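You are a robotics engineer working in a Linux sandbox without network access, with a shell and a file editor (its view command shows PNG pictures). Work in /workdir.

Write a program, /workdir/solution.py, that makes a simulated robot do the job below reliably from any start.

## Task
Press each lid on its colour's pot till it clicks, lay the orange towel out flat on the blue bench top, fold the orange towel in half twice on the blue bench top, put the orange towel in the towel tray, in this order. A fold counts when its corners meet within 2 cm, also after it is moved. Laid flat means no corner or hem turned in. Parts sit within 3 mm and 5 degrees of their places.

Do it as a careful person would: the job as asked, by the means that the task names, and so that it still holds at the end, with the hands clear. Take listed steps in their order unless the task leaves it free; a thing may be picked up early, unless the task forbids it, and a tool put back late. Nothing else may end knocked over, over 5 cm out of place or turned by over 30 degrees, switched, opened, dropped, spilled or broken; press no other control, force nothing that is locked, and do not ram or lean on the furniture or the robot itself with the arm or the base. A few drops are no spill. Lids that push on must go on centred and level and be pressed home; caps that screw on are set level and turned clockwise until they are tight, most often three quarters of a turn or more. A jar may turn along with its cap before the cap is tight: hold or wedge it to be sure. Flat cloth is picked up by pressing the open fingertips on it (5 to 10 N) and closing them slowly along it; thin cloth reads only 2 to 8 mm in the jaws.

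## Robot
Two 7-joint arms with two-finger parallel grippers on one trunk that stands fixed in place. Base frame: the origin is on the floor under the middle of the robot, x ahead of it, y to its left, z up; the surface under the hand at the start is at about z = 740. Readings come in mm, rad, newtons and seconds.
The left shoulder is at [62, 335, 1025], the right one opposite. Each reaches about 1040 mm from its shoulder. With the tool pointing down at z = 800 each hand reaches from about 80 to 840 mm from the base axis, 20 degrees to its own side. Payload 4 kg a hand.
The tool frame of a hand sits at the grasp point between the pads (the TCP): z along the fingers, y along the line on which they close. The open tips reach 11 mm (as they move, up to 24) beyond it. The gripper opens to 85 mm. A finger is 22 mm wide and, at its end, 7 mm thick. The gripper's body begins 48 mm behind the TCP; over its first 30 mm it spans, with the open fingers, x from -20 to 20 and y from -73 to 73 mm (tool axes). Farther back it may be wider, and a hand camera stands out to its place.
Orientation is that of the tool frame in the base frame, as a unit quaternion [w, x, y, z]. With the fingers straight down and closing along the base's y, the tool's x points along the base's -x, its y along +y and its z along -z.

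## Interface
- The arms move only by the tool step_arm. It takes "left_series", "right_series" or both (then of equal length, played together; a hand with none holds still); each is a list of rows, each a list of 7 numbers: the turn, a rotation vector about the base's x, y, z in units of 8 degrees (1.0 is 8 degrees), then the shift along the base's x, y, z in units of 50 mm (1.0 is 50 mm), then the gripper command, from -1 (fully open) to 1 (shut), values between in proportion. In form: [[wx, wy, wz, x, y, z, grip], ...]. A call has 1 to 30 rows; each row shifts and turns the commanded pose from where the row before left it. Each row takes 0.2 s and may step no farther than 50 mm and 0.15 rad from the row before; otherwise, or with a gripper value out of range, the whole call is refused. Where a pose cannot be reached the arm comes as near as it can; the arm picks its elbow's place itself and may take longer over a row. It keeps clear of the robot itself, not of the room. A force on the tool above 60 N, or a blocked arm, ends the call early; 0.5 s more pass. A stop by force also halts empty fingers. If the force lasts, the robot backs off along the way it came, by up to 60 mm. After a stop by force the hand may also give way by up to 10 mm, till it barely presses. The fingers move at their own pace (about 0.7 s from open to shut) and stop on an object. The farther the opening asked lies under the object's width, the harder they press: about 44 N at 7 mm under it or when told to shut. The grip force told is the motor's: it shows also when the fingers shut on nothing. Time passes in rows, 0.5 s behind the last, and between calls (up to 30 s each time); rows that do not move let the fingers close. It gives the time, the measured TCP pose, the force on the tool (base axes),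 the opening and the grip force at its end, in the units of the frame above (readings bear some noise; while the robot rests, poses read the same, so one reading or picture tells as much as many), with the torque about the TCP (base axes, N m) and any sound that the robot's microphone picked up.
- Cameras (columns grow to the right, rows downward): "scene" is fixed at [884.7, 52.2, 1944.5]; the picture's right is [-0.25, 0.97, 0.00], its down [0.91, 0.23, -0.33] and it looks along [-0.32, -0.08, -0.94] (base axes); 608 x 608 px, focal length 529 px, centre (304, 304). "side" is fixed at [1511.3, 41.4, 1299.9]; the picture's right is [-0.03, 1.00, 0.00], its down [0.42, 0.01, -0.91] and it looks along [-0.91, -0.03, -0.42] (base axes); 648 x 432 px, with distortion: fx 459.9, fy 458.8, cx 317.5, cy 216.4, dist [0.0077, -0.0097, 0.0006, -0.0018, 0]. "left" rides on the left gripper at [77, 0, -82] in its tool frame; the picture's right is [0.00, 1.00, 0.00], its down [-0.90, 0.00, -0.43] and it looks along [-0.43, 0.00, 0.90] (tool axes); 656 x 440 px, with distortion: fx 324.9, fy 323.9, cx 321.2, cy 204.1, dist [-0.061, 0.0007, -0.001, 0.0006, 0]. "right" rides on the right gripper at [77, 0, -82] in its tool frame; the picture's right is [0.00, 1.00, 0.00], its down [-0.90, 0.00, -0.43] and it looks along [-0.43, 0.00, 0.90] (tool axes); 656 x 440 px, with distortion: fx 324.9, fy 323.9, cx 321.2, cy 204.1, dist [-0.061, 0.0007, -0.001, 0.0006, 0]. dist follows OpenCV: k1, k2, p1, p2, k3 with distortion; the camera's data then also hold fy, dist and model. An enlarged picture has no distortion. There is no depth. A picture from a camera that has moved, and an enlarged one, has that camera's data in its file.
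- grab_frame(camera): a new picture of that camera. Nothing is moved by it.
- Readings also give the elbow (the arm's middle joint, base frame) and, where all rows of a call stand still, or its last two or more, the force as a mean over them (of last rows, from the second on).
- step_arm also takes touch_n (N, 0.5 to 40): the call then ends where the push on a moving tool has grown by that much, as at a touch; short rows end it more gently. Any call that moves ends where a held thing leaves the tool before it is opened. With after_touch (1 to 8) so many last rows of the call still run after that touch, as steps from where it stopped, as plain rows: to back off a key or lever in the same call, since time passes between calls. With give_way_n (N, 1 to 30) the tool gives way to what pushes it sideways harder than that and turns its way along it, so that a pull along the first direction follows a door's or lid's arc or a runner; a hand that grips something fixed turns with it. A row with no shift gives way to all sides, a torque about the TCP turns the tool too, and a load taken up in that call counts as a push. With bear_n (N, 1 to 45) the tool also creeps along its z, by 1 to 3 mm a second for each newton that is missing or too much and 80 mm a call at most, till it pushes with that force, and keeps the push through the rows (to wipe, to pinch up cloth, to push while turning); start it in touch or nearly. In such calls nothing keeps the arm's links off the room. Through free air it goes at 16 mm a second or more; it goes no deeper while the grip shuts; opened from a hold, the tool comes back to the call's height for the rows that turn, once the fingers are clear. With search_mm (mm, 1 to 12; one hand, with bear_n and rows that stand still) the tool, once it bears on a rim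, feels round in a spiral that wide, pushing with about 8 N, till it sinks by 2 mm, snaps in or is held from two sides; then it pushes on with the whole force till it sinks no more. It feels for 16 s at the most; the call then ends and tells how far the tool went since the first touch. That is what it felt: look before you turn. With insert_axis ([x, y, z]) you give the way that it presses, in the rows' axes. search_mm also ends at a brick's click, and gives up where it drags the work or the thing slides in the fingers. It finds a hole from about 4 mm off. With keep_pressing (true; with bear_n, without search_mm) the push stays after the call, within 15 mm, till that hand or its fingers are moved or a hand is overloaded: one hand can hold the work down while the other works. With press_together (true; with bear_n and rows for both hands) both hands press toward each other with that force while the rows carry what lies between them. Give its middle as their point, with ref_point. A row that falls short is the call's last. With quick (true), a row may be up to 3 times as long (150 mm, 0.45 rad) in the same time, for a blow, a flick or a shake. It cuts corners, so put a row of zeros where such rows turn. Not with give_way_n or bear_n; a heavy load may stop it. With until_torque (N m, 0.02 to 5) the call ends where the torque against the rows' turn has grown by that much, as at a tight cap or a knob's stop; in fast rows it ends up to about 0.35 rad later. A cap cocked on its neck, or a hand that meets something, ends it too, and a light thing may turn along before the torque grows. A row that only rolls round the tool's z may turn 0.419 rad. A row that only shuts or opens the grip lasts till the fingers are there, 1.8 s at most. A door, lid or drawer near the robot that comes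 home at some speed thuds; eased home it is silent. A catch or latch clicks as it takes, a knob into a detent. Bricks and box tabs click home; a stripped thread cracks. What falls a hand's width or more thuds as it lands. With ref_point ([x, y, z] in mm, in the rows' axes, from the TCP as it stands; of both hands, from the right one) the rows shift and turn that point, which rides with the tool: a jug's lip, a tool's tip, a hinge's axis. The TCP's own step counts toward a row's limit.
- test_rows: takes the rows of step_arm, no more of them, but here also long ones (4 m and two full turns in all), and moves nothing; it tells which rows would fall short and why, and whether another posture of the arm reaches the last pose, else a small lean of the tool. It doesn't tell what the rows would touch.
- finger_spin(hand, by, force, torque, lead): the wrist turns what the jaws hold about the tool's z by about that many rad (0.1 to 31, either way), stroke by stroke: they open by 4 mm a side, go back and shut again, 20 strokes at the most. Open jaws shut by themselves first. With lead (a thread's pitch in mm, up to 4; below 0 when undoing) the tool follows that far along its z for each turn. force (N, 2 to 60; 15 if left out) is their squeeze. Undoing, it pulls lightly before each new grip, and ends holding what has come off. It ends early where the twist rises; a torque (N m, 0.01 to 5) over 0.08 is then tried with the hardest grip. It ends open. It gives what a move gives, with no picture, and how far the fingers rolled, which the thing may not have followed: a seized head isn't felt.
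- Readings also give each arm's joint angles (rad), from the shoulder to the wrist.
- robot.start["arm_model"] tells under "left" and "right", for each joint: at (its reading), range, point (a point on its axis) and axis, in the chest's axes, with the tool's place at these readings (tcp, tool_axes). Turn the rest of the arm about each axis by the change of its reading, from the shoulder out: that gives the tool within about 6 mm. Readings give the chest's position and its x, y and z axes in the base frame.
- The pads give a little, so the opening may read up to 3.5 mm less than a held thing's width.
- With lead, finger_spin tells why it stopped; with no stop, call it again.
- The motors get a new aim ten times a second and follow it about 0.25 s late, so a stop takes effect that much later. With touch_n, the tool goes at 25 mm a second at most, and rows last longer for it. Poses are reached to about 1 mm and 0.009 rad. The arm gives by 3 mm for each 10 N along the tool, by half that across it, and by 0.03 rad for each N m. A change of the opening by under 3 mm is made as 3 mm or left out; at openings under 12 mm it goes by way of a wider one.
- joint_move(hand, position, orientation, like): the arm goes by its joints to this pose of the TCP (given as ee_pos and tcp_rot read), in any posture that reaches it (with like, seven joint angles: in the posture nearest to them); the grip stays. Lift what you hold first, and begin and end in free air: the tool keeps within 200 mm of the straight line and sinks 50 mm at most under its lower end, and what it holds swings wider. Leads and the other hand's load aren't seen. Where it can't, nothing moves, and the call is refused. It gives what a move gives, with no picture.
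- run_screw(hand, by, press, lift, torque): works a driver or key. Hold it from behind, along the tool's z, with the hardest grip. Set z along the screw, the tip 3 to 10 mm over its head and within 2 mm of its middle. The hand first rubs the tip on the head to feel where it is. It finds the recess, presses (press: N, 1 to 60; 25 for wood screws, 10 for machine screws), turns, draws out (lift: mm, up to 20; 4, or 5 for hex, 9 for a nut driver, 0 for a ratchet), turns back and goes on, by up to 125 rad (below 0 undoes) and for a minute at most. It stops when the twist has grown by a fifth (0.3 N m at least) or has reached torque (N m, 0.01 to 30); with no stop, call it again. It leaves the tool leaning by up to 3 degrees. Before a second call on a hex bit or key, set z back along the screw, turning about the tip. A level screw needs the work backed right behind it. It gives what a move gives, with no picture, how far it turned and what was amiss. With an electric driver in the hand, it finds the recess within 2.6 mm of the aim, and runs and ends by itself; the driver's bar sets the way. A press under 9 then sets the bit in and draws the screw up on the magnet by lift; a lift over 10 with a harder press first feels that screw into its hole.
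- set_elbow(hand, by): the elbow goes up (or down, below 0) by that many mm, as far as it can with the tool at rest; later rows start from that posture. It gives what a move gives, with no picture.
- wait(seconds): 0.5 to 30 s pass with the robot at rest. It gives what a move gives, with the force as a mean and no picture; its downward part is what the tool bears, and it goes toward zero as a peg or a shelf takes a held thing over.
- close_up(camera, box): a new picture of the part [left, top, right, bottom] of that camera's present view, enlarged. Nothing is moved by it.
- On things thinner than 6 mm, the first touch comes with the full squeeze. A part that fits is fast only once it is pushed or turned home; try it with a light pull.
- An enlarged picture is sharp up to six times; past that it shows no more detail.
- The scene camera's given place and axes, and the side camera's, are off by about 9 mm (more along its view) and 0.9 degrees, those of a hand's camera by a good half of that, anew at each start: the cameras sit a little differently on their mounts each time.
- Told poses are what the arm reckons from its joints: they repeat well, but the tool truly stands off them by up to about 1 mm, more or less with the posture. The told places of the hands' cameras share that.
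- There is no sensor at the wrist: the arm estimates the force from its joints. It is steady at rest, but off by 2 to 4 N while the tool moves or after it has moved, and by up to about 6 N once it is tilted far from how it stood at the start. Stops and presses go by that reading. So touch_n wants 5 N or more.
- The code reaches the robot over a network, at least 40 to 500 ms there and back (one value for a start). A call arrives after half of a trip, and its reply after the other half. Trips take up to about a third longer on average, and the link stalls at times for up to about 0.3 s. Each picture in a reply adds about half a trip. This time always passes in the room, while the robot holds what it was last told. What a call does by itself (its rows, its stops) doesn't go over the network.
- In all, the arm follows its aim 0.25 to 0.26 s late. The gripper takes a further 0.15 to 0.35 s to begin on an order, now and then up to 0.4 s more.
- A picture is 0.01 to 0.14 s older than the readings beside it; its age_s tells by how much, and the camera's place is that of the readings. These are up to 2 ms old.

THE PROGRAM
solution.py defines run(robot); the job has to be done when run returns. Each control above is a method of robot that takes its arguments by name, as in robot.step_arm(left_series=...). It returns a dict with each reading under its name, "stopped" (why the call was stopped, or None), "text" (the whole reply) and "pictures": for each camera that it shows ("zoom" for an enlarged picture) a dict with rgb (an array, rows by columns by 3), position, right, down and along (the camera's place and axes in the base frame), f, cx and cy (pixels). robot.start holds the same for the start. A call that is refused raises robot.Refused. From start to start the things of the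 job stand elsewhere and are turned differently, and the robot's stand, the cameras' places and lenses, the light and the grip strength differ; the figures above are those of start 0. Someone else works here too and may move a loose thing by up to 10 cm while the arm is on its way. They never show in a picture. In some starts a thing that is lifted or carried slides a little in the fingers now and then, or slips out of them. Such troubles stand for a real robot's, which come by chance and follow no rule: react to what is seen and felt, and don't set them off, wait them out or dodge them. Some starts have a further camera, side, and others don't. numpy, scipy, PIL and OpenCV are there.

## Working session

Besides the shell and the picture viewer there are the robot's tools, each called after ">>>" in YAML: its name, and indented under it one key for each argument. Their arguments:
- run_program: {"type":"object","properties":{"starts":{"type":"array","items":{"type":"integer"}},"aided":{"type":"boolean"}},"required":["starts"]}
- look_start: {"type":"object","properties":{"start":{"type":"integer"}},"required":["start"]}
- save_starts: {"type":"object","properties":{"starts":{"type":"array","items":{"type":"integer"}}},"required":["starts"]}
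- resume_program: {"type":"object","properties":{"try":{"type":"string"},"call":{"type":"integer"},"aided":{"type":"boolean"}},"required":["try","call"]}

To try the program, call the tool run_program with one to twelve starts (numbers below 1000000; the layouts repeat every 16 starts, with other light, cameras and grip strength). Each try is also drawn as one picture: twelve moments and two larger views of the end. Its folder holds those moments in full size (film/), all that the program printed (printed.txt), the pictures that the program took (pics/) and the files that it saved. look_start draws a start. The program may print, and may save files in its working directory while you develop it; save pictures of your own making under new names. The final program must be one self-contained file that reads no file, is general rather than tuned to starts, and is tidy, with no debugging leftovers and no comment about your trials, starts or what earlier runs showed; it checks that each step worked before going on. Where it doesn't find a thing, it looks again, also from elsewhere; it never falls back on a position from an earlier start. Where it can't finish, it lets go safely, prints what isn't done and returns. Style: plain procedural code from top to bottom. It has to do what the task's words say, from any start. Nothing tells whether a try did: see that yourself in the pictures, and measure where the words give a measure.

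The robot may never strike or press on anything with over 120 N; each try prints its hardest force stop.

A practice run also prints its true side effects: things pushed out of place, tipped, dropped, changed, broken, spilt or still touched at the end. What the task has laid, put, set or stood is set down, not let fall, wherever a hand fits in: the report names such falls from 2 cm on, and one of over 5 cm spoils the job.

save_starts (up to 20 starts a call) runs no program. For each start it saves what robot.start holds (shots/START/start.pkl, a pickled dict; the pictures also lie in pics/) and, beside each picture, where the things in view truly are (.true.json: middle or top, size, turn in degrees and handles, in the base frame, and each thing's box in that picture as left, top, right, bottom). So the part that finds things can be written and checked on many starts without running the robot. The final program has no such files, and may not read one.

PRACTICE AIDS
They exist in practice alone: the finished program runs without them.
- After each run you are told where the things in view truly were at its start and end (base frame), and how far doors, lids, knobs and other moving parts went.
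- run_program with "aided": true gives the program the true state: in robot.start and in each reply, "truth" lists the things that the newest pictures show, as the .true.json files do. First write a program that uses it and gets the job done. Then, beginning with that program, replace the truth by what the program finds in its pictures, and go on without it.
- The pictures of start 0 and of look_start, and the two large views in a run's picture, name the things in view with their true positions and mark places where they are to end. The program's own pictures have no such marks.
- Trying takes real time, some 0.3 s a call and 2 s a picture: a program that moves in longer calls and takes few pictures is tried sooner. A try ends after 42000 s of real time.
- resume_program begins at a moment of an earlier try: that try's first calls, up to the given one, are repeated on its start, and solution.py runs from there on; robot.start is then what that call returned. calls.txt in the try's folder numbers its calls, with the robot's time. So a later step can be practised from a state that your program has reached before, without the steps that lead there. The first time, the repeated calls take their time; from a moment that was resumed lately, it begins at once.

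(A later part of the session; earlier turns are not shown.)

```bash
cd /workdir && ls && wc -l src/*.py && cat src/70_fold.py
```

```text
build.py
dev
pics
runs
shots
solution.py
src
src_028
src_037
src_038
src_052
src_056
src_064
src_067
src_079
src_080
src_old1
start0
v
  228 src/10_motion.py
   76 src/20_seeing.py
  273 src/30_lids.py
  110 src/35_bench.py
  187 src/40_towelsight.py
  291 src/50_handling.py
  222 src/60_spread.py
  227 src/70_fold.py
   24 src/90_run.py
 1638 total


# ---------------------------------------------------------------- folding it and putting it away

FOLDED_ONCE = np.array([TOWEL_WIDTH, TOWEL_LENGTH / 2])
FOLDED_TWICE = np.array([TOWEL_LENGTH / 2, TOWEL_WIDTH / 2])
GRIP_MARGIN = 20.0                   # between a hold on a crease and the towel's edge
EDGE_DEPTH = 31.0                    # how far in from its side the folded towel is held
TOWEL_TIME = 850.0                   # seconds after which no fresh attempt at the towel is begun

# Ways to leave a hold, as steps outward, upward and in the opening: tipping its ridge over, or letting it sink.
TIPPING = ((5, 0, 10), (10, 1, 20), (15, 2, 30), (22, 5, 30), (29, 9, 30), (34, 16, 30), (36, 32, 30), (36, 60, 30))
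SINKING = ((4, 0, 10), (9, 0, 20), (14, 0, 30), (19, 0, 40), (19, 4, 40), (19, 12, 40), (19, 24, 40), (19, 40, 40))

# The way of the holds in the second fold, with a look between its stretches: to the left, height, lag of the left hand.
FOLD_PATH = (((-148, 264, 11), (-24, 238, 11), (20, 216, 11), (62, 172, 11)), ((94, 134, 11), (92, 126, 10), (56, 82, 6)),
             ((26, 42, 2), (-4, 9, 0)))

# The way of the hold into the tray: its place along and across the tray, its height, and how the towel then lies turned.
TRAY_PATH = ((-66, -90, 62, 55), (-38, -22, 62, 40), (14, 30, 58, 20), (58, 55, 40, 10), (85, 64, 13, 5))


def neatly_folded(shape, sizes, slack=0):
    """Whether the layers lie on each other so well that they cover hardly more than one of them does."""
    excess = shape["sizes"] - sizes
    return max(-excess.min() - 20, excess.max() - 12, *(shape["ends"] - 21), *(shape["gaps"] - 14), 4 * shape["stray"] - 16) < slack


def leave_holds(ways):
    """Lets go with each hand by its steps, in its outward direction."""
    tracks = [[leant_out(hand, shifted(aim[hand], [*(way * outward), rise], opening)) for way, rise, opening in steps]
              for hand, (outward, steps) in ways.items()]
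    move(*[dict(zip(ways, poses)) for poses in zip(*tracks)])
    report('released')  #dev


def fold_across(plan):
    """Folds the flat towel hem to hem, with the crease away from the robot; gives its plan."""
    for count in range(3):
        shape = shape_of(plan)
        if not lies_flat(shape):
            break
        along, line = shape["along"], left_of(shape["along"])
        ends = {hand: shape["centre"] + SIDE[hand] * line * (TOWEL_WIDTH / 2 - GRIP_MARGIN) for hand in HANDS}
        grips = {hand: (on_stripe(plan, end, -along), -along, -SIDE[hand] * line) for hand, end in ends.items()}
        if pinch(grips, 8, None if count else plan):
            toward_left_arm = np.clip(-20 - state["middle"], 0, max(0, state["half width"] - 167))
            crease, span = strip_place(max(232, 560 - state["near"]), toward_left_arm), held_line()[1]
            path = laying_path(crease, heading(0), TOWEL_LENGTH / 2 - 8)
            hoist(path[0][0], path[0][1] + 18, span, 90)
            carry(both_holding(*path[0], span), {"rows": 3}, step=20)
            carry(*[both_holding(*station, span) for station in path[1:]], step=18)
            leave_holds(dict.fromkeys(HANDS, (heading(0), TIPPING)))
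            return overview(430, crease - [100, 0])
        plan = overview()
    raise Lost


def sweep_poses(hand, edge, inward, depth, yaw, pile):
    """Poses that keep a fingertip `depth` in from an edge, on cloth `pile` high, while the other sweeps in on the bench.

    The hand leans along the edge only where its reach demands it, as the lowest layer slips under a slanting fingertip.
    """
    along, widest = left_of(inward), min(depth + 16, OPEN)
    for slant in sorted(range(-40, 41, 2), key=abs):
        poses = []
        for width in np.linspace(widest, 0, round(widest / 4) + 1):
            tilt = min(6, np.degrees(np.arctan(pile / (width + 7))))
            at = tips_pose(edge + (depth - width / 2) * inward, 0, yaw, width, slant * along + tilt * inward)
            poses.append(shifted(at, [0, 0, 11 * (np.sin(np.radians(abs(slant))) - np.sin(np.radians(length(at[3:5])))) - 2]))
        if all(within_reach(hand, at) for at in (shifted(poses[0], [0, 0, 45]), shifted(poses[-1], [0, 0, EASING]))):
            return poses
    raise Lost


def holds_all_layers(hand, inward):
    """Whether the hand has cloth and has left no layer lying on the bench outside its fingers."""
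    outside_fingers = patch(fingertips(hand)[:2], unit(tool_axes(aim[hand])[:2, 0]), range(-2, 13, 2), -inward, range(10, 17, 2))
    seen = share(plan_of(snap(hand)), "orange", outside_fingers)
    note('layers', hand, thickness(hand), round(seen, 2))  #dev
    return has_cloth(hand) and seen < 0.3


def take_edges(plan, edges, line):
    """Takes all layers of the towel at an edge with each hand and lifts them a little; tells whether it has them.

    Loose layers do not follow a pinch from above, so one fingertip pins them and the other sweeps them up against it.
    """
    tracks = {hand: sweep_poses(hand, *edge) for hand, edge in edges.items()}
    empty = list(edges)
    for count in range(3):
        if not touch_down({hand: tracks[hand][0] for hand in empty}, 12, None if count else plan):
            return False
        report('down')  #dev
        rows = max(len(tracks[hand]) for hand in empty)
        move({"rows": 4}, *[{hand: shifted(tracks[hand][max(0, len(tracks[hand]) - left)], [0, 0, aim[hand][2] - tracks[hand][0][2]])
                             for hand in empty} for left in range(rows - 1, 0, -1)], bear_n=10)
        report('shut')  #dev
        ease_up({hand: (edges[hand][0], None, -SIDE[hand] * line) for hand in empty})
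        move({hand: leant_out(hand, shifted(aim[hand], [0, 0, BENCH + 32 - fingertips(hand)[2]])) for hand in edges}, step=10)
        report('eased')  #dev
        empty = [hand for hand in edges if not holds_all_layers(hand, edges[hand][1])]
        if not empty:
            return True
        move({hand: shifted(aim[hand], [0, 0, -24]) for hand in edges}, step=10)
        leave_holds({hand: (-edges[hand][1], SINKING) for hand in (empty if count < 2 else edges)})
    return False


def press_ridge(hand, outward):
    """Flattens what is left of a hold on an edge, from where the hand has left it."""
    at = aim[hand]
    report('before press')  #dev
    move({hand: shifted(at, [*(8 * outward), -16])}, {hand: shifted(at, [*(14 * outward), -44]), "step": 6}, {"rows": 2}, step=20)
    report('pressed')  #dev
    move({hand: shifted(at, [*(14 * outward), 0])}, step=20)
    report('after press')  #dev


def turned(vector, angle):
    return vector[0] * heading(angle) + vector[1] * heading(angle + 90)


def side_holds(holds, corner, angle, way, height, lag):
    """Poses that hold the towel's side `way` to the left of where it would lie with its corner at that place and angle.

    The left hand has the stiff first crease, which bends in a wider arc, so it stays lower and lags by an angle.
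    """
    places = {hand: corner + turned([0, way], angle) + turned(hold, angle - lag) for hand, hold in holds.items()}
    heights = {"right": height, "left": height - np.interp(height, (20, 110), (0, 29))}
    return kept_apart(places, lambda hand, lean: holding(hand, places[hand], heights[hand], -SIDE[hand] * heading(angle - lag), lean))


def free_corner(expected, angle):
    """Place and angle of the hems' corner of the lower half, as the right hand sees it past the cloth that it holds."""
    for corner in corners_of(plan_of(snap("right"))):
        note('corner', np.round(corner['tip']), round(angle_of(corner['inward']) - 45, 1), corner['flaws'])  #dev
        if length(corner["tip"] - expected) < 60 and corner["inward"] @ heading(angle + 45) > 0.94:
            return corner["tip"], angle_of(corner["inward"]) - 45
    return expected, angle


def lay_doubled(holds, start, start_angle):
    """Lays the hanging towel's lower half down to the left, then comes back and puts the held corners on the free ones."""
    corner, angle = np.array([start[0], state["middle"] - 17]), 0
    way, _, lag = FOLD_PATH[0][0]
    carry(*[side_holds(holds, start + part * (corner + [0, way] - start), (1 - part) * start_angle, 0, 40 + part * 242, part * lag)
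            for part in np.linspace(0.2, 1, 5)], {"rows": 3}, step=30)
    report('hanging')  #dev
    for index, stations in enumerate(FOLD_PATH):
        if index:
            corner, angle = free_corner(corner, angle)
        carry(*[side_holds(holds, corner, angle, *station) for station in stations], step=16)
        report('station')  #dev
    leave_holds({"left": (heading(angle), TIPPING), "right": (heading(angle - 90), SINKING)})
    press_ridge("right", heading(angle - 90))
    return corner + turned(FOLDED_TWICE / 2, angle)


def fold_again(plan):
    """Folds the doubled towel side to side, with the crease to the left; gives its plan."""
    for count in range(4):
        shape = shape_of(plan)
        if not neatly_folded(shape, FOLDED_ONCE, 14 if count else 0):
            break
        angle = wrap(angle_of(shape["along"]) + 90, 180)
        line, across = heading(angle), heading(angle + 90)
        hem, crease = (nearest(shape["corners"], shape["centre"] + way * line - 110 * across, 200) for way in (-100, 100))
        edges = {"right": (hem + 14 * line, across, EDGE_DEPTH + 1, angle + 180, 2),
                 "left": (crease + (GRIP_MARGIN + 6) * across, heading(angle + 188), 22, angle + 98, 2)}
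        if take_edges(None if count else plan, edges, line):
            holds = {hand: turned(fingertips(hand)[:2] - hem, -angle) for hand in HANDS}
            return overview(400, lay_doubled(holds, hem, angle))
        plan = overview(430, shape["centre"])
    raise Lost


def draw_into_tray(angle):
    """Draws the held towel, which lies at that angle, over the bench and the tray's rim; hanging, its layers would part."""
    centre, along, _ = state["tray"]
    tray_angle = angle_of(along)
    start = np.array([*turned(fingertips("left")[:2] - centre, -tray_angle), 30, angle - tray_angle])
    at_wall = np.array([min(-72, start[0] / 2 - 33), -165, 58, 55])
    carry(*[{"left": holding("left", centre + turned(place, tray_angle), height, -heading(tray_angle + turn))}
            for *place, height, turn in ((2 * start + at_wall) / 3, at_wall, *TRAY_PATH)], step=14)
    report('laid')  #dev
    leave_holds({"left": (along, SINKING)})


def put_in_tray(plan):
    """Takes the folded towel into the tray by the corner where its creases meet, and checks that it lies there as neatly."""
    find_tray([state["tray"][0]] + tray_spots())
    for count in range(4):
        shape = shape_of(plan)
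        if not neatly_folded(shape, FOLDED_TWICE, 6 if count else 0):
            break
        along, angle = shape["along"], angle_of(shape["along"])
        edge = nearest(shape["corners"], shape["centre"] + turned(FOLDED_TWICE / 2, angle), 200) - 27 * left_of(along)
        if take_edges(None if count else plan, {"left": (edge, -along, 32, angle + 90, 4)}, along):
            draw_into_tray(angle)
            shape = shape_of(overview(400, state["tray"][0]))
            if neatly_folded(shape, FOLDED_TWICE, 1) and max(outside("tray", corner) for corner in shape["corners"]) < 0:
                return
            break
        plan = overview(400, shape["centre"])
    raise Lost


def see_to_towel():
    """Spreads, folds and puts away the towel, beginning again wherever a step has gone wrong."""
    find_free_strip()
    state["deadline"] = state["reply"]["time"] + TOWEL_TIME
    for attempt in range(5):
        plan = spread_towel(stacked=attempt > 0)
        note('STAGE flat')  #dev
        try:
            plan = fold_across(plan)
            note('STAGE fold1')  #dev
            plan = fold_again(plan)
            note('STAGE fold2')  #dev
            put_in_tray(plan)
            note('STAGE tray')  #dev
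            return
        except Lost:
            note('LOST', __import__('traceback').format_exc().split('File')[-2:])  #dev
            put_down()
    raise Trouble("the towel did not come out neatly folded")
```

```bash
cd /workdir && cat src/10_motion.py src/90_run.py
```

```text
"""Caps the four paint pots, then spreads the towel, folds it twice and lays it in the tray.

Lengths are in mm and angles in degrees, in the base frame. A pose of a hand is an array of seven:
the place of its TCP (3), the lean of its fingers toward x and y (2), its yaw and its opening.
"""
import cv2
import numpy as np
from scipy.optimize import least_squares
from scipy.spatial.transform import Rotation

HANDS = ("left", "right")
SIDE = {"left": 1, "right": -1}
OTHER = {"left": "right", "right": "left"}
SHOULDER = {"left": np.array([62.0, 335.0, 1025.0]), "right": np.array([62.0, -335.0, 1025.0])}
UPPER_ARM, FOREARM, HAND_LENGTH = 421.0, 314.0, 310.0
FINGERS_DOWN = np.diag([-1.0, 1.0, -1.0])
CAMERA_PLACE = np.array([77.0, 0.0, -82.0])
SIGHT_LINE = np.array([-0.391, 0.0, 0.921])   # through a hand camera's picture, a little above its middle
UP = np.array([0.0, 0.0, 1.0])
BENCH = 740.0
OPEN, FINGER_WIDTH = 85.0, 22.0

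state = {}   # the robot, its latest reply, and what has been found out about the room
aim = {}     # the pose that each hand was last brought to
mount = {}   # how each hand camera sits off its told place: a shift and a turn in tool axes


class Trouble(Exception):
    """The job cannot go on."""


# ---------------------------------------------------------------- geometry

def length(vector):
    return float(np.linalg.norm(vector))


def unit(vector):
    return np.asarray(vector, float) / max(length(vector), 1e-9)


def heading(angle):
    return np.array([np.cos(np.radians(angle)), np.sin(np.radians(angle))])


def left_of(direction):
    return np.array([-direction[1], direction[0]])


def angle_of(vector):
    return float(np.degrees(np.arctan2(vector[1], vector[0])))


def wrap(angle, period=360):
    return (angle + period / 2) % period - period / 2


def bearing(hand, place):
    """The direction from the hand's shoulder to a place."""
    return angle_of(np.asarray(place)[:2] - SHOULDER[hand][:2])


def pose(place, z, yaw, opening, lean=(0, 0)):
    return np.array([place[0], place[1], z, lean[0], lean[1], yaw, opening], float)


def shifted(old, shift=(0, 0, 0), opening=None):
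    new = old.copy()
    new[:len(shift)] += shift
    if opening is not None:
        new[6] = opening
    return new


def tool_axes(at):
    lean = Rotation.from_rotvec([at[4], -at[3], 0], degrees=True)
    return (lean * Rotation.from_euler("z", at[5], degrees=True)).as_matrix() @ FINGERS_DOWN


def tip_reach(opening):
    """How far the fingertips stand beyond the TCP."""
    return np.sqrt(57.15 ** 2 - (opening / 2 - 6) ** 2) - 32.85


def within_reach(hand, at):
    """Whether the arm gets there with its elbow up, neither stretched out nor too bent at the wrist."""
    fingers = tool_axes(at)[:, 2]
    wrist = at[:3] - HAND_LENGTH * fingers - SHOULDER[hand]
    far = length(wrist)
    if not 260 < far < 712:
        return False
    bend = np.arccos((FOREARM ** 2 + far ** 2 - UPPER_ARM ** 2) / (2 * FOREARM * far))
    rise = np.arctan2(wrist[2], length(wrist[:2])) - bend
    forearm = np.append(unit(wrist[:2]) * np.cos(rise), np.sin(rise))
    return forearm @ fingers > np.cos(np.radians(103))


def leant_out(hand, at):
    """The pose with its fingers leant away from the shoulder, or toward it, as far as reaching it takes."""
    outward = heading(bearing(hand, at))
    for lean in sorted(range(-30, 80, 2), key=abs):
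        new = shifted(at, [0, 0, 0, *(lean * outward)])
        if within_reach(hand, new):
            return new
    return at


# ---------------------------------------------------------------- motion

def reading(hand, name):
    return np.array(state["reply"][hand + "_" + name], float)


def measured_axes(hand):
    return Rotation.from_quat(np.roll(reading(hand, "tcp_rot"), -1)).as_matrix()


def adopt_measured_pose(hand):
    axes = measured_axes(hand)
    lean = unit(axes[:2, 2]) * np.degrees(np.arccos(np.clip(-axes[2, 2], -1, 1)))
    upright = Rotation.from_rotvec([-lean[1], lean[0], 0], degrees=True).as_matrix() @ axes
    yaw = aim[hand][5] + wrap(angle_of(-upright[:, 0]) - aim[hand][5])
    aim[hand] = np.array([*reading(hand, "ee_pos"), *lean, yaw, aim[hand][6]])


def row_between(old, new):
    turn = Rotation.from_matrix(tool_axes(new) @ tool_axes(old).T).as_rotvec(degrees=True)
    grip = np.clip(1 - 2 * new[6] / OPEN, -1, 1)
    return [round(float(value), 6) for value in (*(turn / 8), *((new[:3] - old[:3]) / 50), grip)]


def move(*legs, step=45.0, **options):
    """Moves through the legs and tells whether the end was reached.

    A leg is a dict of poses by hand. It may also set its own "step" a row, or its least number of "rows".
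    """
    hands = [hand for hand in HANDS if any(hand in leg for leg in legs)]
    track = [{hand: aim[hand] for hand in hands}]
    for leg in legs:
        start = track[-1]
        change = {hand: leg.get(hand, start[hand]) - start[hand] for hand in hands}
        rows = max(max(length(way[:3]) / leg.get("step", step), (length(way[3:5]) + abs(way[5])) / 8)
                   for way in change.values())
        rows = max(leg.get("rows", 1), int(np.ceil(rows - 1e-6)))
        for row in range(1, rows + 1):
            track.append({hand: shifted(start[hand], way[:6] * row / rows, start[hand][6] + way[6])
                          for hand, way in change.items()})
    state["told"] = ""
    for first in range(0, len(track) - 1, 30):
        part = track[first:first + 31]
        series = {hand + "_series": [row_between(old[hand], new[hand]) for old, new in zip(part, part[1:])]
                  for hand in hands}
        state["reply"] = state["robot"].step_arm(**series, **options)
        state["told"] += state["reply"]["text"]
        aim.update(part[-1])
        cut_short = bool(state["reply"]["stopped"]) or "out of reach" in state["reply"]["text"]
        if cut_short:
            break
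    for hand in hands:
        adopt_measured_pose(hand)
    return not cut_short


def set_opening(hands, opening):
    move({hand: shifted(aim[hand], opening=opening) for hand in hands})


def swing_to(hand, at):
    """Goes to a pose in free air by the joints, which also brings the elbow up."""
    posture = [-np.radians(bearing(hand, at)), 0.45, 0.0, 1.5, 0.0, 1.2, 0.0]
    orientation = np.roll(Rotation.from_matrix(tool_axes(at)).as_quat(), 1)
    try:
        state["reply"] = state["robot"].joint_move(
            hand=hand, position=at[:3].tolist(), orientation=orientation.tolist(), like=posture)
    except state["robot"].Refused:
        return False
    aim[hand] = shifted(at, opening=aim[hand][6])
    adopt_measured_pose(hand)
    return length(aim[hand][:3] - at[:3]) < 10


def raise_elbow(hand):
    try:
        state["reply"] = state["robot"].set_elbow(hand=hand, by=200)
    except state["robot"].Refused:
        pass


def travel(hand, to, height=870.0):
    """Takes an empty hand to a pose, crossing the bench at a safe height; tells whether it got there."""
    def raised(at):
        return leant_out(hand, shifted(at, [0, 0, max(0.0, height - at[2])]))

    def cross():
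        return move(*[{hand: raised(at)} for at in (aim[hand], to) if at[2] < height - 1], {hand: to})

    if cross():
        return True
    for arm in HANDS:
        raise_elbow(arm)
    if cross():
        return True
    move({hand: shifted(aim[hand], [0, 0, max(0.0, 930 - aim[hand][2])])})
    above = raised(shifted(to, [0, 0, max(0.0, 930 - to[2])]))
    return swing_to(hand, above) and move({hand: to})


def rest_pose(hand):
    place = SHOULDER[hand][:2] + [330, SIDE[hand] * 220]
    return pose(place, 1000, bearing(hand, place) + 180, OPEN)


def park(hand):
    if length(aim[hand][:3] - rest_pose(hand)[:3]) > 30:
        travel(hand, rest_pose(hand))


def take_over(robot):
    """Starts both arms off from their resting places with the elbows up."""
    state.clear()
    state.update(robot=robot, reply=robot.start, told="", twist={})
    for hand in HANDS:
        aim[hand] = pose((0, 0), 0, 180, OPEN)
        mount[hand] = np.zeros(6)
        adopt_measured_pose(hand)
    for hand in HANDS:
        if not swing_to(hand, rest_pose(hand)):
            park(hand)


def run(robot):
    robot = Trace(robot); globals()['note'] = robot.note  #dev
    take_over(robot)
    steps = [(cap_pots, "pressing all lids on"), (see_to_towel, "spreading and folding the towel and putting it in the tray")]
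    try:
        while steps:
            steps[0][0]()
            del steps[0]
        print("The lids are on, and the towel lies folded in the tray.")
    except Trouble as trouble:
        print(f"Stopped, as {trouble}. Not done:", "; ".join(words for _, words in steps))
    for hand in HANDS:
        park(hand)


def side_view():  #dev
    if 'side' in state["robot"].start["pictures"]: state["robot"].grab_frame(camera="side")  #dev
def report(tag):  #dev
    for t in state['reply'].get('truth', []):  #dev
        if t['name'] == 'orange towel':  #dev
            o = np.array(t['own_corners']); d = lambda i, j: round(length(o[i] - o[j]))  #dev
            note('REPORT', tag, 'hems', d(0, 1), d(3, 2), 'sides', d(0, 3), d(1, 2), 'diag', d(0, 2), d(1, 3), 'top', t['top_z'], 'open', t['lies_open'], np.round(o - [0, 0, 740]).astype(int).tolist())  #dev
```

```bash
cd /workdir && cat src/20_seeing.py src/35_bench.py src/40_towelsight.py
```

```text
# ---------------------------------------------------------------- seeing

def view_pose(hand, target, distance, turn=0.0):
    """The pose whose camera looks at a point from that distance, as steeply as the arm's reach lets it."""
    outward = bearing(hand, target)
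    for extra in range(0, 60, 3):
        lean = 23 * heading(outward + turn) + extra * heading(outward)
        at = pose((0, 0), 0, outward + 180 + turn, OPEN, lean)
        at[:3] = target - tool_axes(at) @ (CAMERA_PLACE + distance * SIGHT_LINE)
        if within_reach(hand, at):
            break
    return at


def snap(hand):
    """A picture from the hand's camera, with the camera's place and axes put right."""
    move({hand: aim[hand]})
    picture = state["robot"].grab_frame(camera=hand)["pictures"][hand]
    tool = measured_axes(hand)
    told_axes = np.column_stack([picture["right"], picture["down"], picture["along"]])
    smooth = cv2.GaussianBlur(picture["rgb"], (0, 0), 0.8).astype(np.float32) / 255
    return {
        "hand": hand, "tool": tool, "rgb": smooth, "hsv": cv2.cvtColor(smooth, cv2.COLOR_RGB2HSV),
        "place": np.array(picture["position"]) + tool @ mount[hand][:3],
        "axes": Rotation.from_rotvec(tool @ mount[hand][3:]).as_matrix() @ told_axes,
        "lens": np.array([[picture["f"], 0, picture["cx"]],
                          [0, picture.get("fy", picture["f"]), picture["cy"]], [0, 0, 1]], float),
        "distortion": np.array(picture.get("dist", np.zeros(5)), float)}


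def look(hand, place, z, distance, turn=0.0):
    travel(hand, view_pose(hand, np.array([place[0], place[1], z]), distance, turn))
    return snap(hand)


def on_level(view, pixels, z):
    """Where the rays through these pixels meet the level z."""
    flat = cv2.undistortPoints(np.reshape(pixels, (-1, 1, 2)).astype(float), view["lens"], view["distortion"])
    rays = np.column_stack([flat[:, 0], np.ones(len(flat))]) @ view["axes"].T
    return view["place"][:2] + rays[:, :2] * (z - view["place"][2]) / np.minimum(rays[:, 2:], -0.05)


def to_pixels(view, points):
    local = (np.reshape(points, (-1, 3)) - view["place"]) @ view["axes"]
    flat = local[:, :2] / np.maximum(local[:, 2:], 1.0)
    square = np.minimum((flat ** 2).sum(1, keepdims=True), 3.0)
    k1, k2, p1, p2, k3 = view["distortion"]
    bent = flat * (1 + square * (k1 + square * (k2 + square * k3)) + 2 * flat @ [[p2], [p1]]) + square * [p2, p1]
    return bent * np.diag(view["lens"])[:2] + view["lens"][:2, 2]


def sample(view, image, points):
    """The values of an image of this view at some points of the room."""
    columns, rows = np.round(to_pixels(view, points)).astype(int).T
    return image[rows.clip(0, image.shape[0] - 1), columns.clip(0, image.shape[1] - 1)]


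def outlines(mask, least_area):
    found = cv2.findContours(mask.astype(np.uint8), cv2.RETR_EXTERNAL, cv2.CHAIN_APPROX_NONE)[0]
    return [outline[:, 0] for outline in found if cv2.contourArea(outline) > least_area]


def tinted(hsv, hue, spread, least_saturation):
    return (np.abs(wrap(hsv[..., 0] - hue)) < spread) & (hsv[..., 1] > least_saturation) & (hsv[..., 2] > 0.1)


def fit_circle(points):
    """Centre, radius and scatter of the circle through some points."""
    middle = points.mean(0)
    offsets = points - middle
    terms = np.column_stack([2 * offsets, np.ones(len(points))])
    centre = middle + np.linalg.lstsq(terms, (offsets ** 2).sum(1), rcond=None)[0][:2]
    radii = np.linalg.norm(points - centre, axis=1)
    return centre, radii.mean(), radii.std()


# ---------------------------------------------------------------- the free strip of bench

TRAY_RIM, TRAY_HALF = BENCH + 35, np.array([150.0, 120.0])
RACK_HALF = np.array([152.0, 30.0])
PLAN_ORIGIN, PLAN_SHAPE = np.array([150, -650]), (900, 1400)


def disc_kernel(radius):
    return cv2.getStructuringElement(cv2.MORPH_ELLIPSE, (2 * radius + 1, 2 * radius + 1))


def look_down(hand, place, distance):
    """A view from straight above a place, its long side along x and the fingers out of the way."""
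    park(OTHER[hand])
    target = place + [0, SIDE[hand] * distance / 10]
    return look(hand, target, BENCH, distance, -SIDE[hand] * 90 - bearing(hand, target))


def redrawn(view, z):
    """The level z of a view as seen from above at 1 mm a cell, rows along x and columns along y."""
    rows, columns = (size // 5 for size in PLAN_SHAPE)
    cells = np.stack(np.mgrid[:rows, :columns], -1) * 5 + 2 + PLAN_ORIGIN
    pixels = to_pixels(view, np.dstack([cells, np.full((rows, columns), z)])).reshape(rows, columns, 2)
    return cv2.remap(view["rgb"], cv2.resize(pixels.astype(np.float32), PLAN_SHAPE[::-1]), None, cv2.INTER_LINEAR)


def largest_outline(mask, least_area):
    """The places round the largest patch of a redrawn view."""
    return max(outlines(mask, least_area), key=cv2.contourArea, default=np.zeros((0, 2)))[:, ::-1] + 1.0 * PLAN_ORIGIN


def box_round(points):
    """Centre, long axis (pointing ahead) and sizes of the smallest rectangle round some points."""
    centre, sizes, angle = cv2.minAreaRect(points.astype(np.float32))
    return np.array(centre), heading(wrap(angle + 90 * (sizes[0] < sizes[1]), 180)), np.sort(sizes)[::-1]


def tones(rgb):
    """How much bluer and how much lighter than the bench each cell is."""
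    red, green, blue = np.moveaxis(np.log(rgb + 0.02), -1, 0)
    lit = rgb.max(-1) > 0.2
    bench = lit & (np.abs(blue - red - np.percentile((blue - red)[lit], 75)) < 0.08)
    return blue - red - np.median((blue - red)[bench]), green - np.median(green[bench])


def find_tray(spots):
    """Looks down on these spots till it has the white tray squarely below the camera."""
    for distance in (520, 440):
        for spot in spots:
            for _ in range(3):
                blueness, lightness = tones(redrawn(look_down("left", spot, distance), TRAY_RIM))
                white = (np.abs(blueness + 0.39) < 0.31) & (lightness > np.maximum(-0.05, 0.2 + blueness))
                outline = largest_outline(cv2.morphologyEx(white.astype(np.uint8), cv2.MORPH_OPEN, disc_kernel(1)), 15000)
                if len(outline) == 0:
                    break
                centre, along, sizes = box_round(outline)
                note('tray', np.round(centre), round(angle_of(along)), np.round(sizes))  #dev
                if length(centre - spot) < 100 and np.abs(sizes - 2 * TRAY_HALF).max() < 14:
                    state["tray"] = (centre, along, TRAY_HALF)
                    return
                spot = centre
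    raise Trouble("the tray was not found")


def find_near_edge():
    """Where the blue of the bench begins, coming from the robot."""
    for back in (60, 140, 0):
        spot = np.array([state["rack"][0][0] - back, state["middle"]])
        blueness, lightness = tones(redrawn(look_down("left", spot, 480), BENCH))
        column = int(spot[1] - PLAN_ORIGIN[1])
        blue = ((np.abs(blueness) < 0.14) & (lightness > -0.5))[:, column - 150:column + 50].mean(1) > 0.6
        first = np.argmax(np.convolve(blue, np.ones(12), "valid") == 12)
        if 0 < first < state["rack"][0][0] - RACK_HALF[0] - PLAN_ORIGIN[0] + 10:
            return float(PLAN_ORIGIN[0] + first)
    raise Trouble("the bench's edge was not found")


def tray_spots():
    return [state["rack"][0] + offset for offset in ((70, 660), (70, 900), (300, 660), (70, 420), (300, 900))]


def find_free_strip():
    """Finds the strip between the pots' rack and the tray, and the bench's near edge."""
    pots = np.array(list(state["pots"].values()))
    state["rack"] = (pots.mean(0), np.linalg.svd(pots - pots.mean(0))[2][0], RACK_HALF)
    find_tray(tray_spots())
    bounds = [centre[1] + way * (half @ np.abs(along[::-1]))
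              for (centre, along, half), way in ((state["rack"], 1), (state["tray"], -1))]
    state["middle"], state["half width"] = np.mean(bounds), np.ptp(bounds) / 2
    state["near"] = find_near_edge()
    note('strip', state['near'], np.round(bounds))  #dev


def strip_place(depth, aside=0.0):
    """A place on the free strip, that far in from the near edge."""
    return np.array([state["near"] + depth, state["middle"] + aside])


def outside(box, place):
    """How far a place is outside the rack or the tray; below 0 inside."""
    centre, along, half_sizes = state[box]
    beyond = np.abs([(place - centre) @ along, (place - centre) @ left_of(along)]) - half_sizes
    return length(np.maximum(beyond, 0)) + min(beyond.max(), 0)


def room_at(place):
    """How far a place is from the rack, the tray's walls and the near edge."""
    return min(place[0] - state["near"] + 12, outside("rack", place), abs(outside("tray", place) + 3) - 3)


# ---------------------------------------------------------------- seeing the towel

TOWEL_LENGTH, TOWEL_WIDTH = 426.0, 294.0


def plan_of(view, z=BENCH + 2):
    """Where a view shows orange, where cloth (stripes included) and where bare ground, and the towel's outline."""
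    rgb = redrawn(view, z)
    hsv = cv2.cvtColor(rgb, cv2.COLOR_RGB2HSV)
    orange = tinted(hsv, 19, 10, 0.45)
    if orange.any():
        hue, saturation, brightness = np.median(hsv[orange], axis=0)
        orange = tinted(hsv, hue, 7, max(0.45, 0.68 * saturation)) & (hsv[..., 2] > 0.33 * brightness)
    orange = cv2.morphologyEx(orange.astype(np.uint8), cv2.MORPH_OPEN, disc_kernel(2))
    cloth = cv2.morphologyEx(orange, cv2.MORPH_CLOSE, disc_kernel(9))
    cloth = cv2.morphologyEx(cloth, cv2.MORPH_OPEN, disc_kernel(3))
    return {"orange": orange, "cloth": cloth, "bare": (cloth == 0) & (hsv[..., 2] > 0.25),
            "rgb": rgb,  #dev
            "outline": largest_outline(cloth, 2500)}


def share(plan, layer, places):
    """The part of some places at which a layer of the plan is set."""
    rows, columns = np.round(np.reshape(places, (-1, 2)) - PLAN_ORIGIN).astype(int).T
    return plan[layer][rows.clip(0, PLAN_SHAPE[0] - 1), columns.clip(0, PLAN_SHAPE[1] - 1)].mean()


def patch(origin, first, first_steps, second, second_steps):
    return [origin + a * first + b * second for a in first_steps for b in second_steps]


def evenly_spaced(outline):
    closed = np.vstack([outline, outline[:1]])
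    closed[1:-1] = (closed[:-2] + closed[1:-1] + closed[2:]) / 3
    run = np.append(0, np.cumsum(np.linalg.norm(np.diff(closed, axis=0), axis=1)))
    return np.column_stack([np.interp(np.arange(0, run[-1]), run, closed[:, axis]) for axis in (0, 1)])


def fit_line(points):
    """A point on the line, its direction from the first point to the last, and the scatter about it."""
    middle = points.mean(0)
    along, across = np.linalg.svd(points - middle, full_matrices=False)[2]
    return middle, along * np.sign(along @ (points[-1] - points[0])), np.std(points @ across)


def crossing(start, first, end, second):
    """Where the line from `start` along `first` meets that from `end` along `second`."""
    return start + first * np.linalg.solve(np.column_stack([first, -second]), end - start)[0]


def stripe_mismatch(plan, start, hem, side):
    """Near 0 where the cloth is plain along that hem and then shows one stripe running with it."""
    profile = np.array([share(plan, "orange", patch(start, hem, range(7, 45, 2), side, [way])) for way in range(60)])
    stripe = 18 + np.argmin(profile[18:56])
    return profile[stripe] + 1 - profile[5:stripe - 10].mean()


def corners_of(plan):
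    """The points that stick out of the towel's outline, those most like a corner of its own first.

    Each has its tip, the directions of its hem and side, and a flaw: under 1 for a corner that is square,
    has straight edges, lies clear on the bench and shows the first stripe along its hem.
    """
    if len(plan["outline"]) == 0:
        return []
    points = evenly_spaced(plan["outline"])
    before, after = np.roll(points, 28, 0), np.roll(points, -28, 0)
    bulge = np.linalg.norm(points - (before + after) / 2, axis=1)
    corners = []
    for index in np.argsort(-bulge):
        if bulge[index] < 9:
            break
        nearby = np.take(bulge, range(index - 20, index + 21), mode="wrap")
        if bulge[index] < nearby.max() or not share(plan, "cloth", (before[index] + after[index]) / 2):
            continue
        (start, first, wobble), (end, second, waver) = (
            fit_line(np.take(points, index + way * np.arange(7, 52), 0, mode="wrap")) for way in (1, -1))
        skew = abs(np.degrees(np.arccos(np.clip(first @ second, -1, 1))) - 90)
        tip = points[index]
        if skew < 40:
            tip = crossing(start, first, end, second)
        mismatch, hem, side = min(((stripe_mismatch(plan, tip, hem, side), hem, side)
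                                   for hem, side in ((first, second), (second, first))), key=lambda fit: fit[0])
        around = patch(tip, hem, range(0, 41, 8), side, [-8]) + patch(tip, side, range(0, 41, 8), hem, [-8])
        flaws = [skew / 20, max(wobble, waver) / 2.2, length(tip - points[index]) / 9, mismatch / 0.5,
                 (1 - share(plan, "bare", around)) / 0.4, 1.5 * (tip[0] < state["near"] + 6)]
        corners.append({"tip": tip if length(tip - points[index]) < 9 else points[index], "hem": hem, "side": side,
                        "inward": unit(hem + side), "flaw": max(flaws), "woven": max(flaws) < 1.3})
        corners[-1]['flaws'] = np.round(flaws, 2)  #dev
    return sorted(corners, key=lambda corner: corner["flaw"])


def hem_end(plan, corner):
    """Follows a hem from its corner along the outline; gives its other end, or None if too little of it is bare."""
    points = evenly_spaced(plan["outline"])
    start = np.argmin(np.linalg.norm(points - corner["tip"], axis=1))
    track = max((np.take(points, start + way * np.arange(350), 0, mode="wrap") for way in (1, -1)),
                key=lambda track: (track[40] - track[0]) @ corner["hem"])
    for end in range(60, 330):
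        back = unit(track[end - 55] - track[end])
        if unit(track[end] - track[end + 12]) @ back < np.cos(np.radians(40)):
            break
    sense = np.sign(left_of(corner["hem"]) @ corner["side"])
    stretches = [(track[way], unit(track[way + 50] - track[way])) for way in range(20, end - 80, 20)]
    striped = [stripe_mismatch(plan, place, hem, sense * left_of(hem)) < 0.5 for place, hem in stretches]
    tip, side = track[end + 4], -sense * left_of(back)
    if not 215 < length(tip - corner["tip"]) < TOWEL_WIDTH + 14 or np.mean(striped) < 0.8:
        return None
    return {"tip": tip, "hem": back, "side": side, "inward": unit(back + side), "flaw": 2.0, "woven": True}


def bare_hems(plan):
    """The hems that lie open to the hands, the best first, each as its clean corner and its other end."""
    corners = corners_of(plan)
    hems = []
    for corner in corners:
        end = hem_end(plan, corner) if corner["flaw"] < 1.2 else None
        if end:
            match = [other for other in corners if length(other["tip"] - end["tip"]) < 16 and other["flaw"] < 1]
            hems.append((corner, match[0] if match and match[0]["hem"] @ end["hem"] > 0.8 else end))
    return sorted(hems, key=lambda hem: 20 * (hem[0]["flaw"] + hem[1]["flaw"]) - length(hem[0]["tip"] - hem[1]["tip"]))


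def shape_of(plan):
    """The four-sided figure that the towel's edges make.

    It has a centre, a long axis, sizes and corners; `gaps` tells how far the cloth stays short of each corner,
    `ends` how much the lengths of facing edges differ, and `stray` how crooked the worst edge is.
    """
    points = evenly_spaced(plan["outline"])
    centre, along, sizes = box_round(points)
    edges = []
    for outward, half in zip((along, left_of(along), -along, -left_of(along)), np.tile(sizes / 2, 2)):
        ahead, aside = (points - centre) @ outward, (points - centre) @ left_of(outward)
        abreast = np.abs(aside) < 0.7 * (sizes.sum() / 2 - half)
        on_edge = abreast & (ahead > min(half / 2, ahead[abreast].max() - 10))
        edges.append(fit_line(points[on_edge][np.argsort(aside[on_edge])]))
    corners = np.array([crossing(*edge[:2], *following[:2]) for edge, following in zip(edges, edges[1:] + edges[:1])])
    lengths = np.linalg.norm(corners - np.roll(corners, -1, 0), axis=1).reshape(2, 2)
    shape = {"centre": corners.mean(0), "along": unit(corners[0] - corners[1] + corners[3] - corners[2]),
             "sizes": lengths.mean(0), "ends": np.ptp(lengths, axis=0), "corners": corners,
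             "gaps": np.linalg.norm(points - corners[:, None], axis=2).min(1), "stray": max(edge[2] for edge in edges)}
    note('shape', np.round(shape['centre']), round(angle_of(shape['along'])), *[np.round(shape[k], 1) for k in ('sizes', 'ends', 'gaps', 'stray')])  #dev
    return shape


def on_stripe(plan, place, across):
    """The place moved along `across` onto the middle of the stripe beside it."""
    ways = np.arange(-20, 21)
    pale = [1.001 - share(plan, "orange", patch(place, across, [way], left_of(across), range(-10, 11, 2)))
            for way in ways]
    return place + across * np.average(ways, weights=pale)


def edge_near(plan, place, inward):
    """The place moved along `inward` onto the edge of the cloth beside it."""
    ways = np.arange(-32, 33)
    covered = sum(share(plan, "cloth", patch(place, inward, [way], left_of(inward), range(-12, 13, 2))) for way in ways)
    return place + inward * (ways[-1] + 1 - covered)


def undisturbed(plan, hands):
    """Whether these hands' cameras see the towel where the plan has it."""
    roomy = {"cloth": cv2.dilate(plan["cloth"], disc_kernel(12))}
    seen = [plan_of(snap(hand), BENCH + 4)["outline"] for hand in hands]
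    note('undisturbed', [round(share(roomy, 'cloth', o), 3) if len(o) else None for o in seen])  #dev
    return all(len(outline) and share(roomy, "cloth", outline) > 0.9 for outline in seen)


def overview(distance=520.0, expected=None):
    """A plan of the whole towel, wherever it lies."""
    spots = [strip_place(*spot) for spot in ((230, 0), (230, 200), (230, -200), (430, 0), (230, 400), (230, -400))]
    for spot in spots if expected is None else [expected] + spots:
        for _ in range(3):
            plan = plan_of(look_down("left" if spot[1] > -120 else "right", spot, distance))
            if len(plan["outline"]) == 0:
                break
            seen = (plan["outline"].min(0) + plan["outline"].max(0)) / 2
            if abs(seen[1] - spot[1]) < 35 and abs(seen[0] - spot[0]) < 120:
                break
            spot = seen
        if len(plan["outline"]):
            report('overview')  #dev
            return plan
    raise Trouble("the towel was not found")
```

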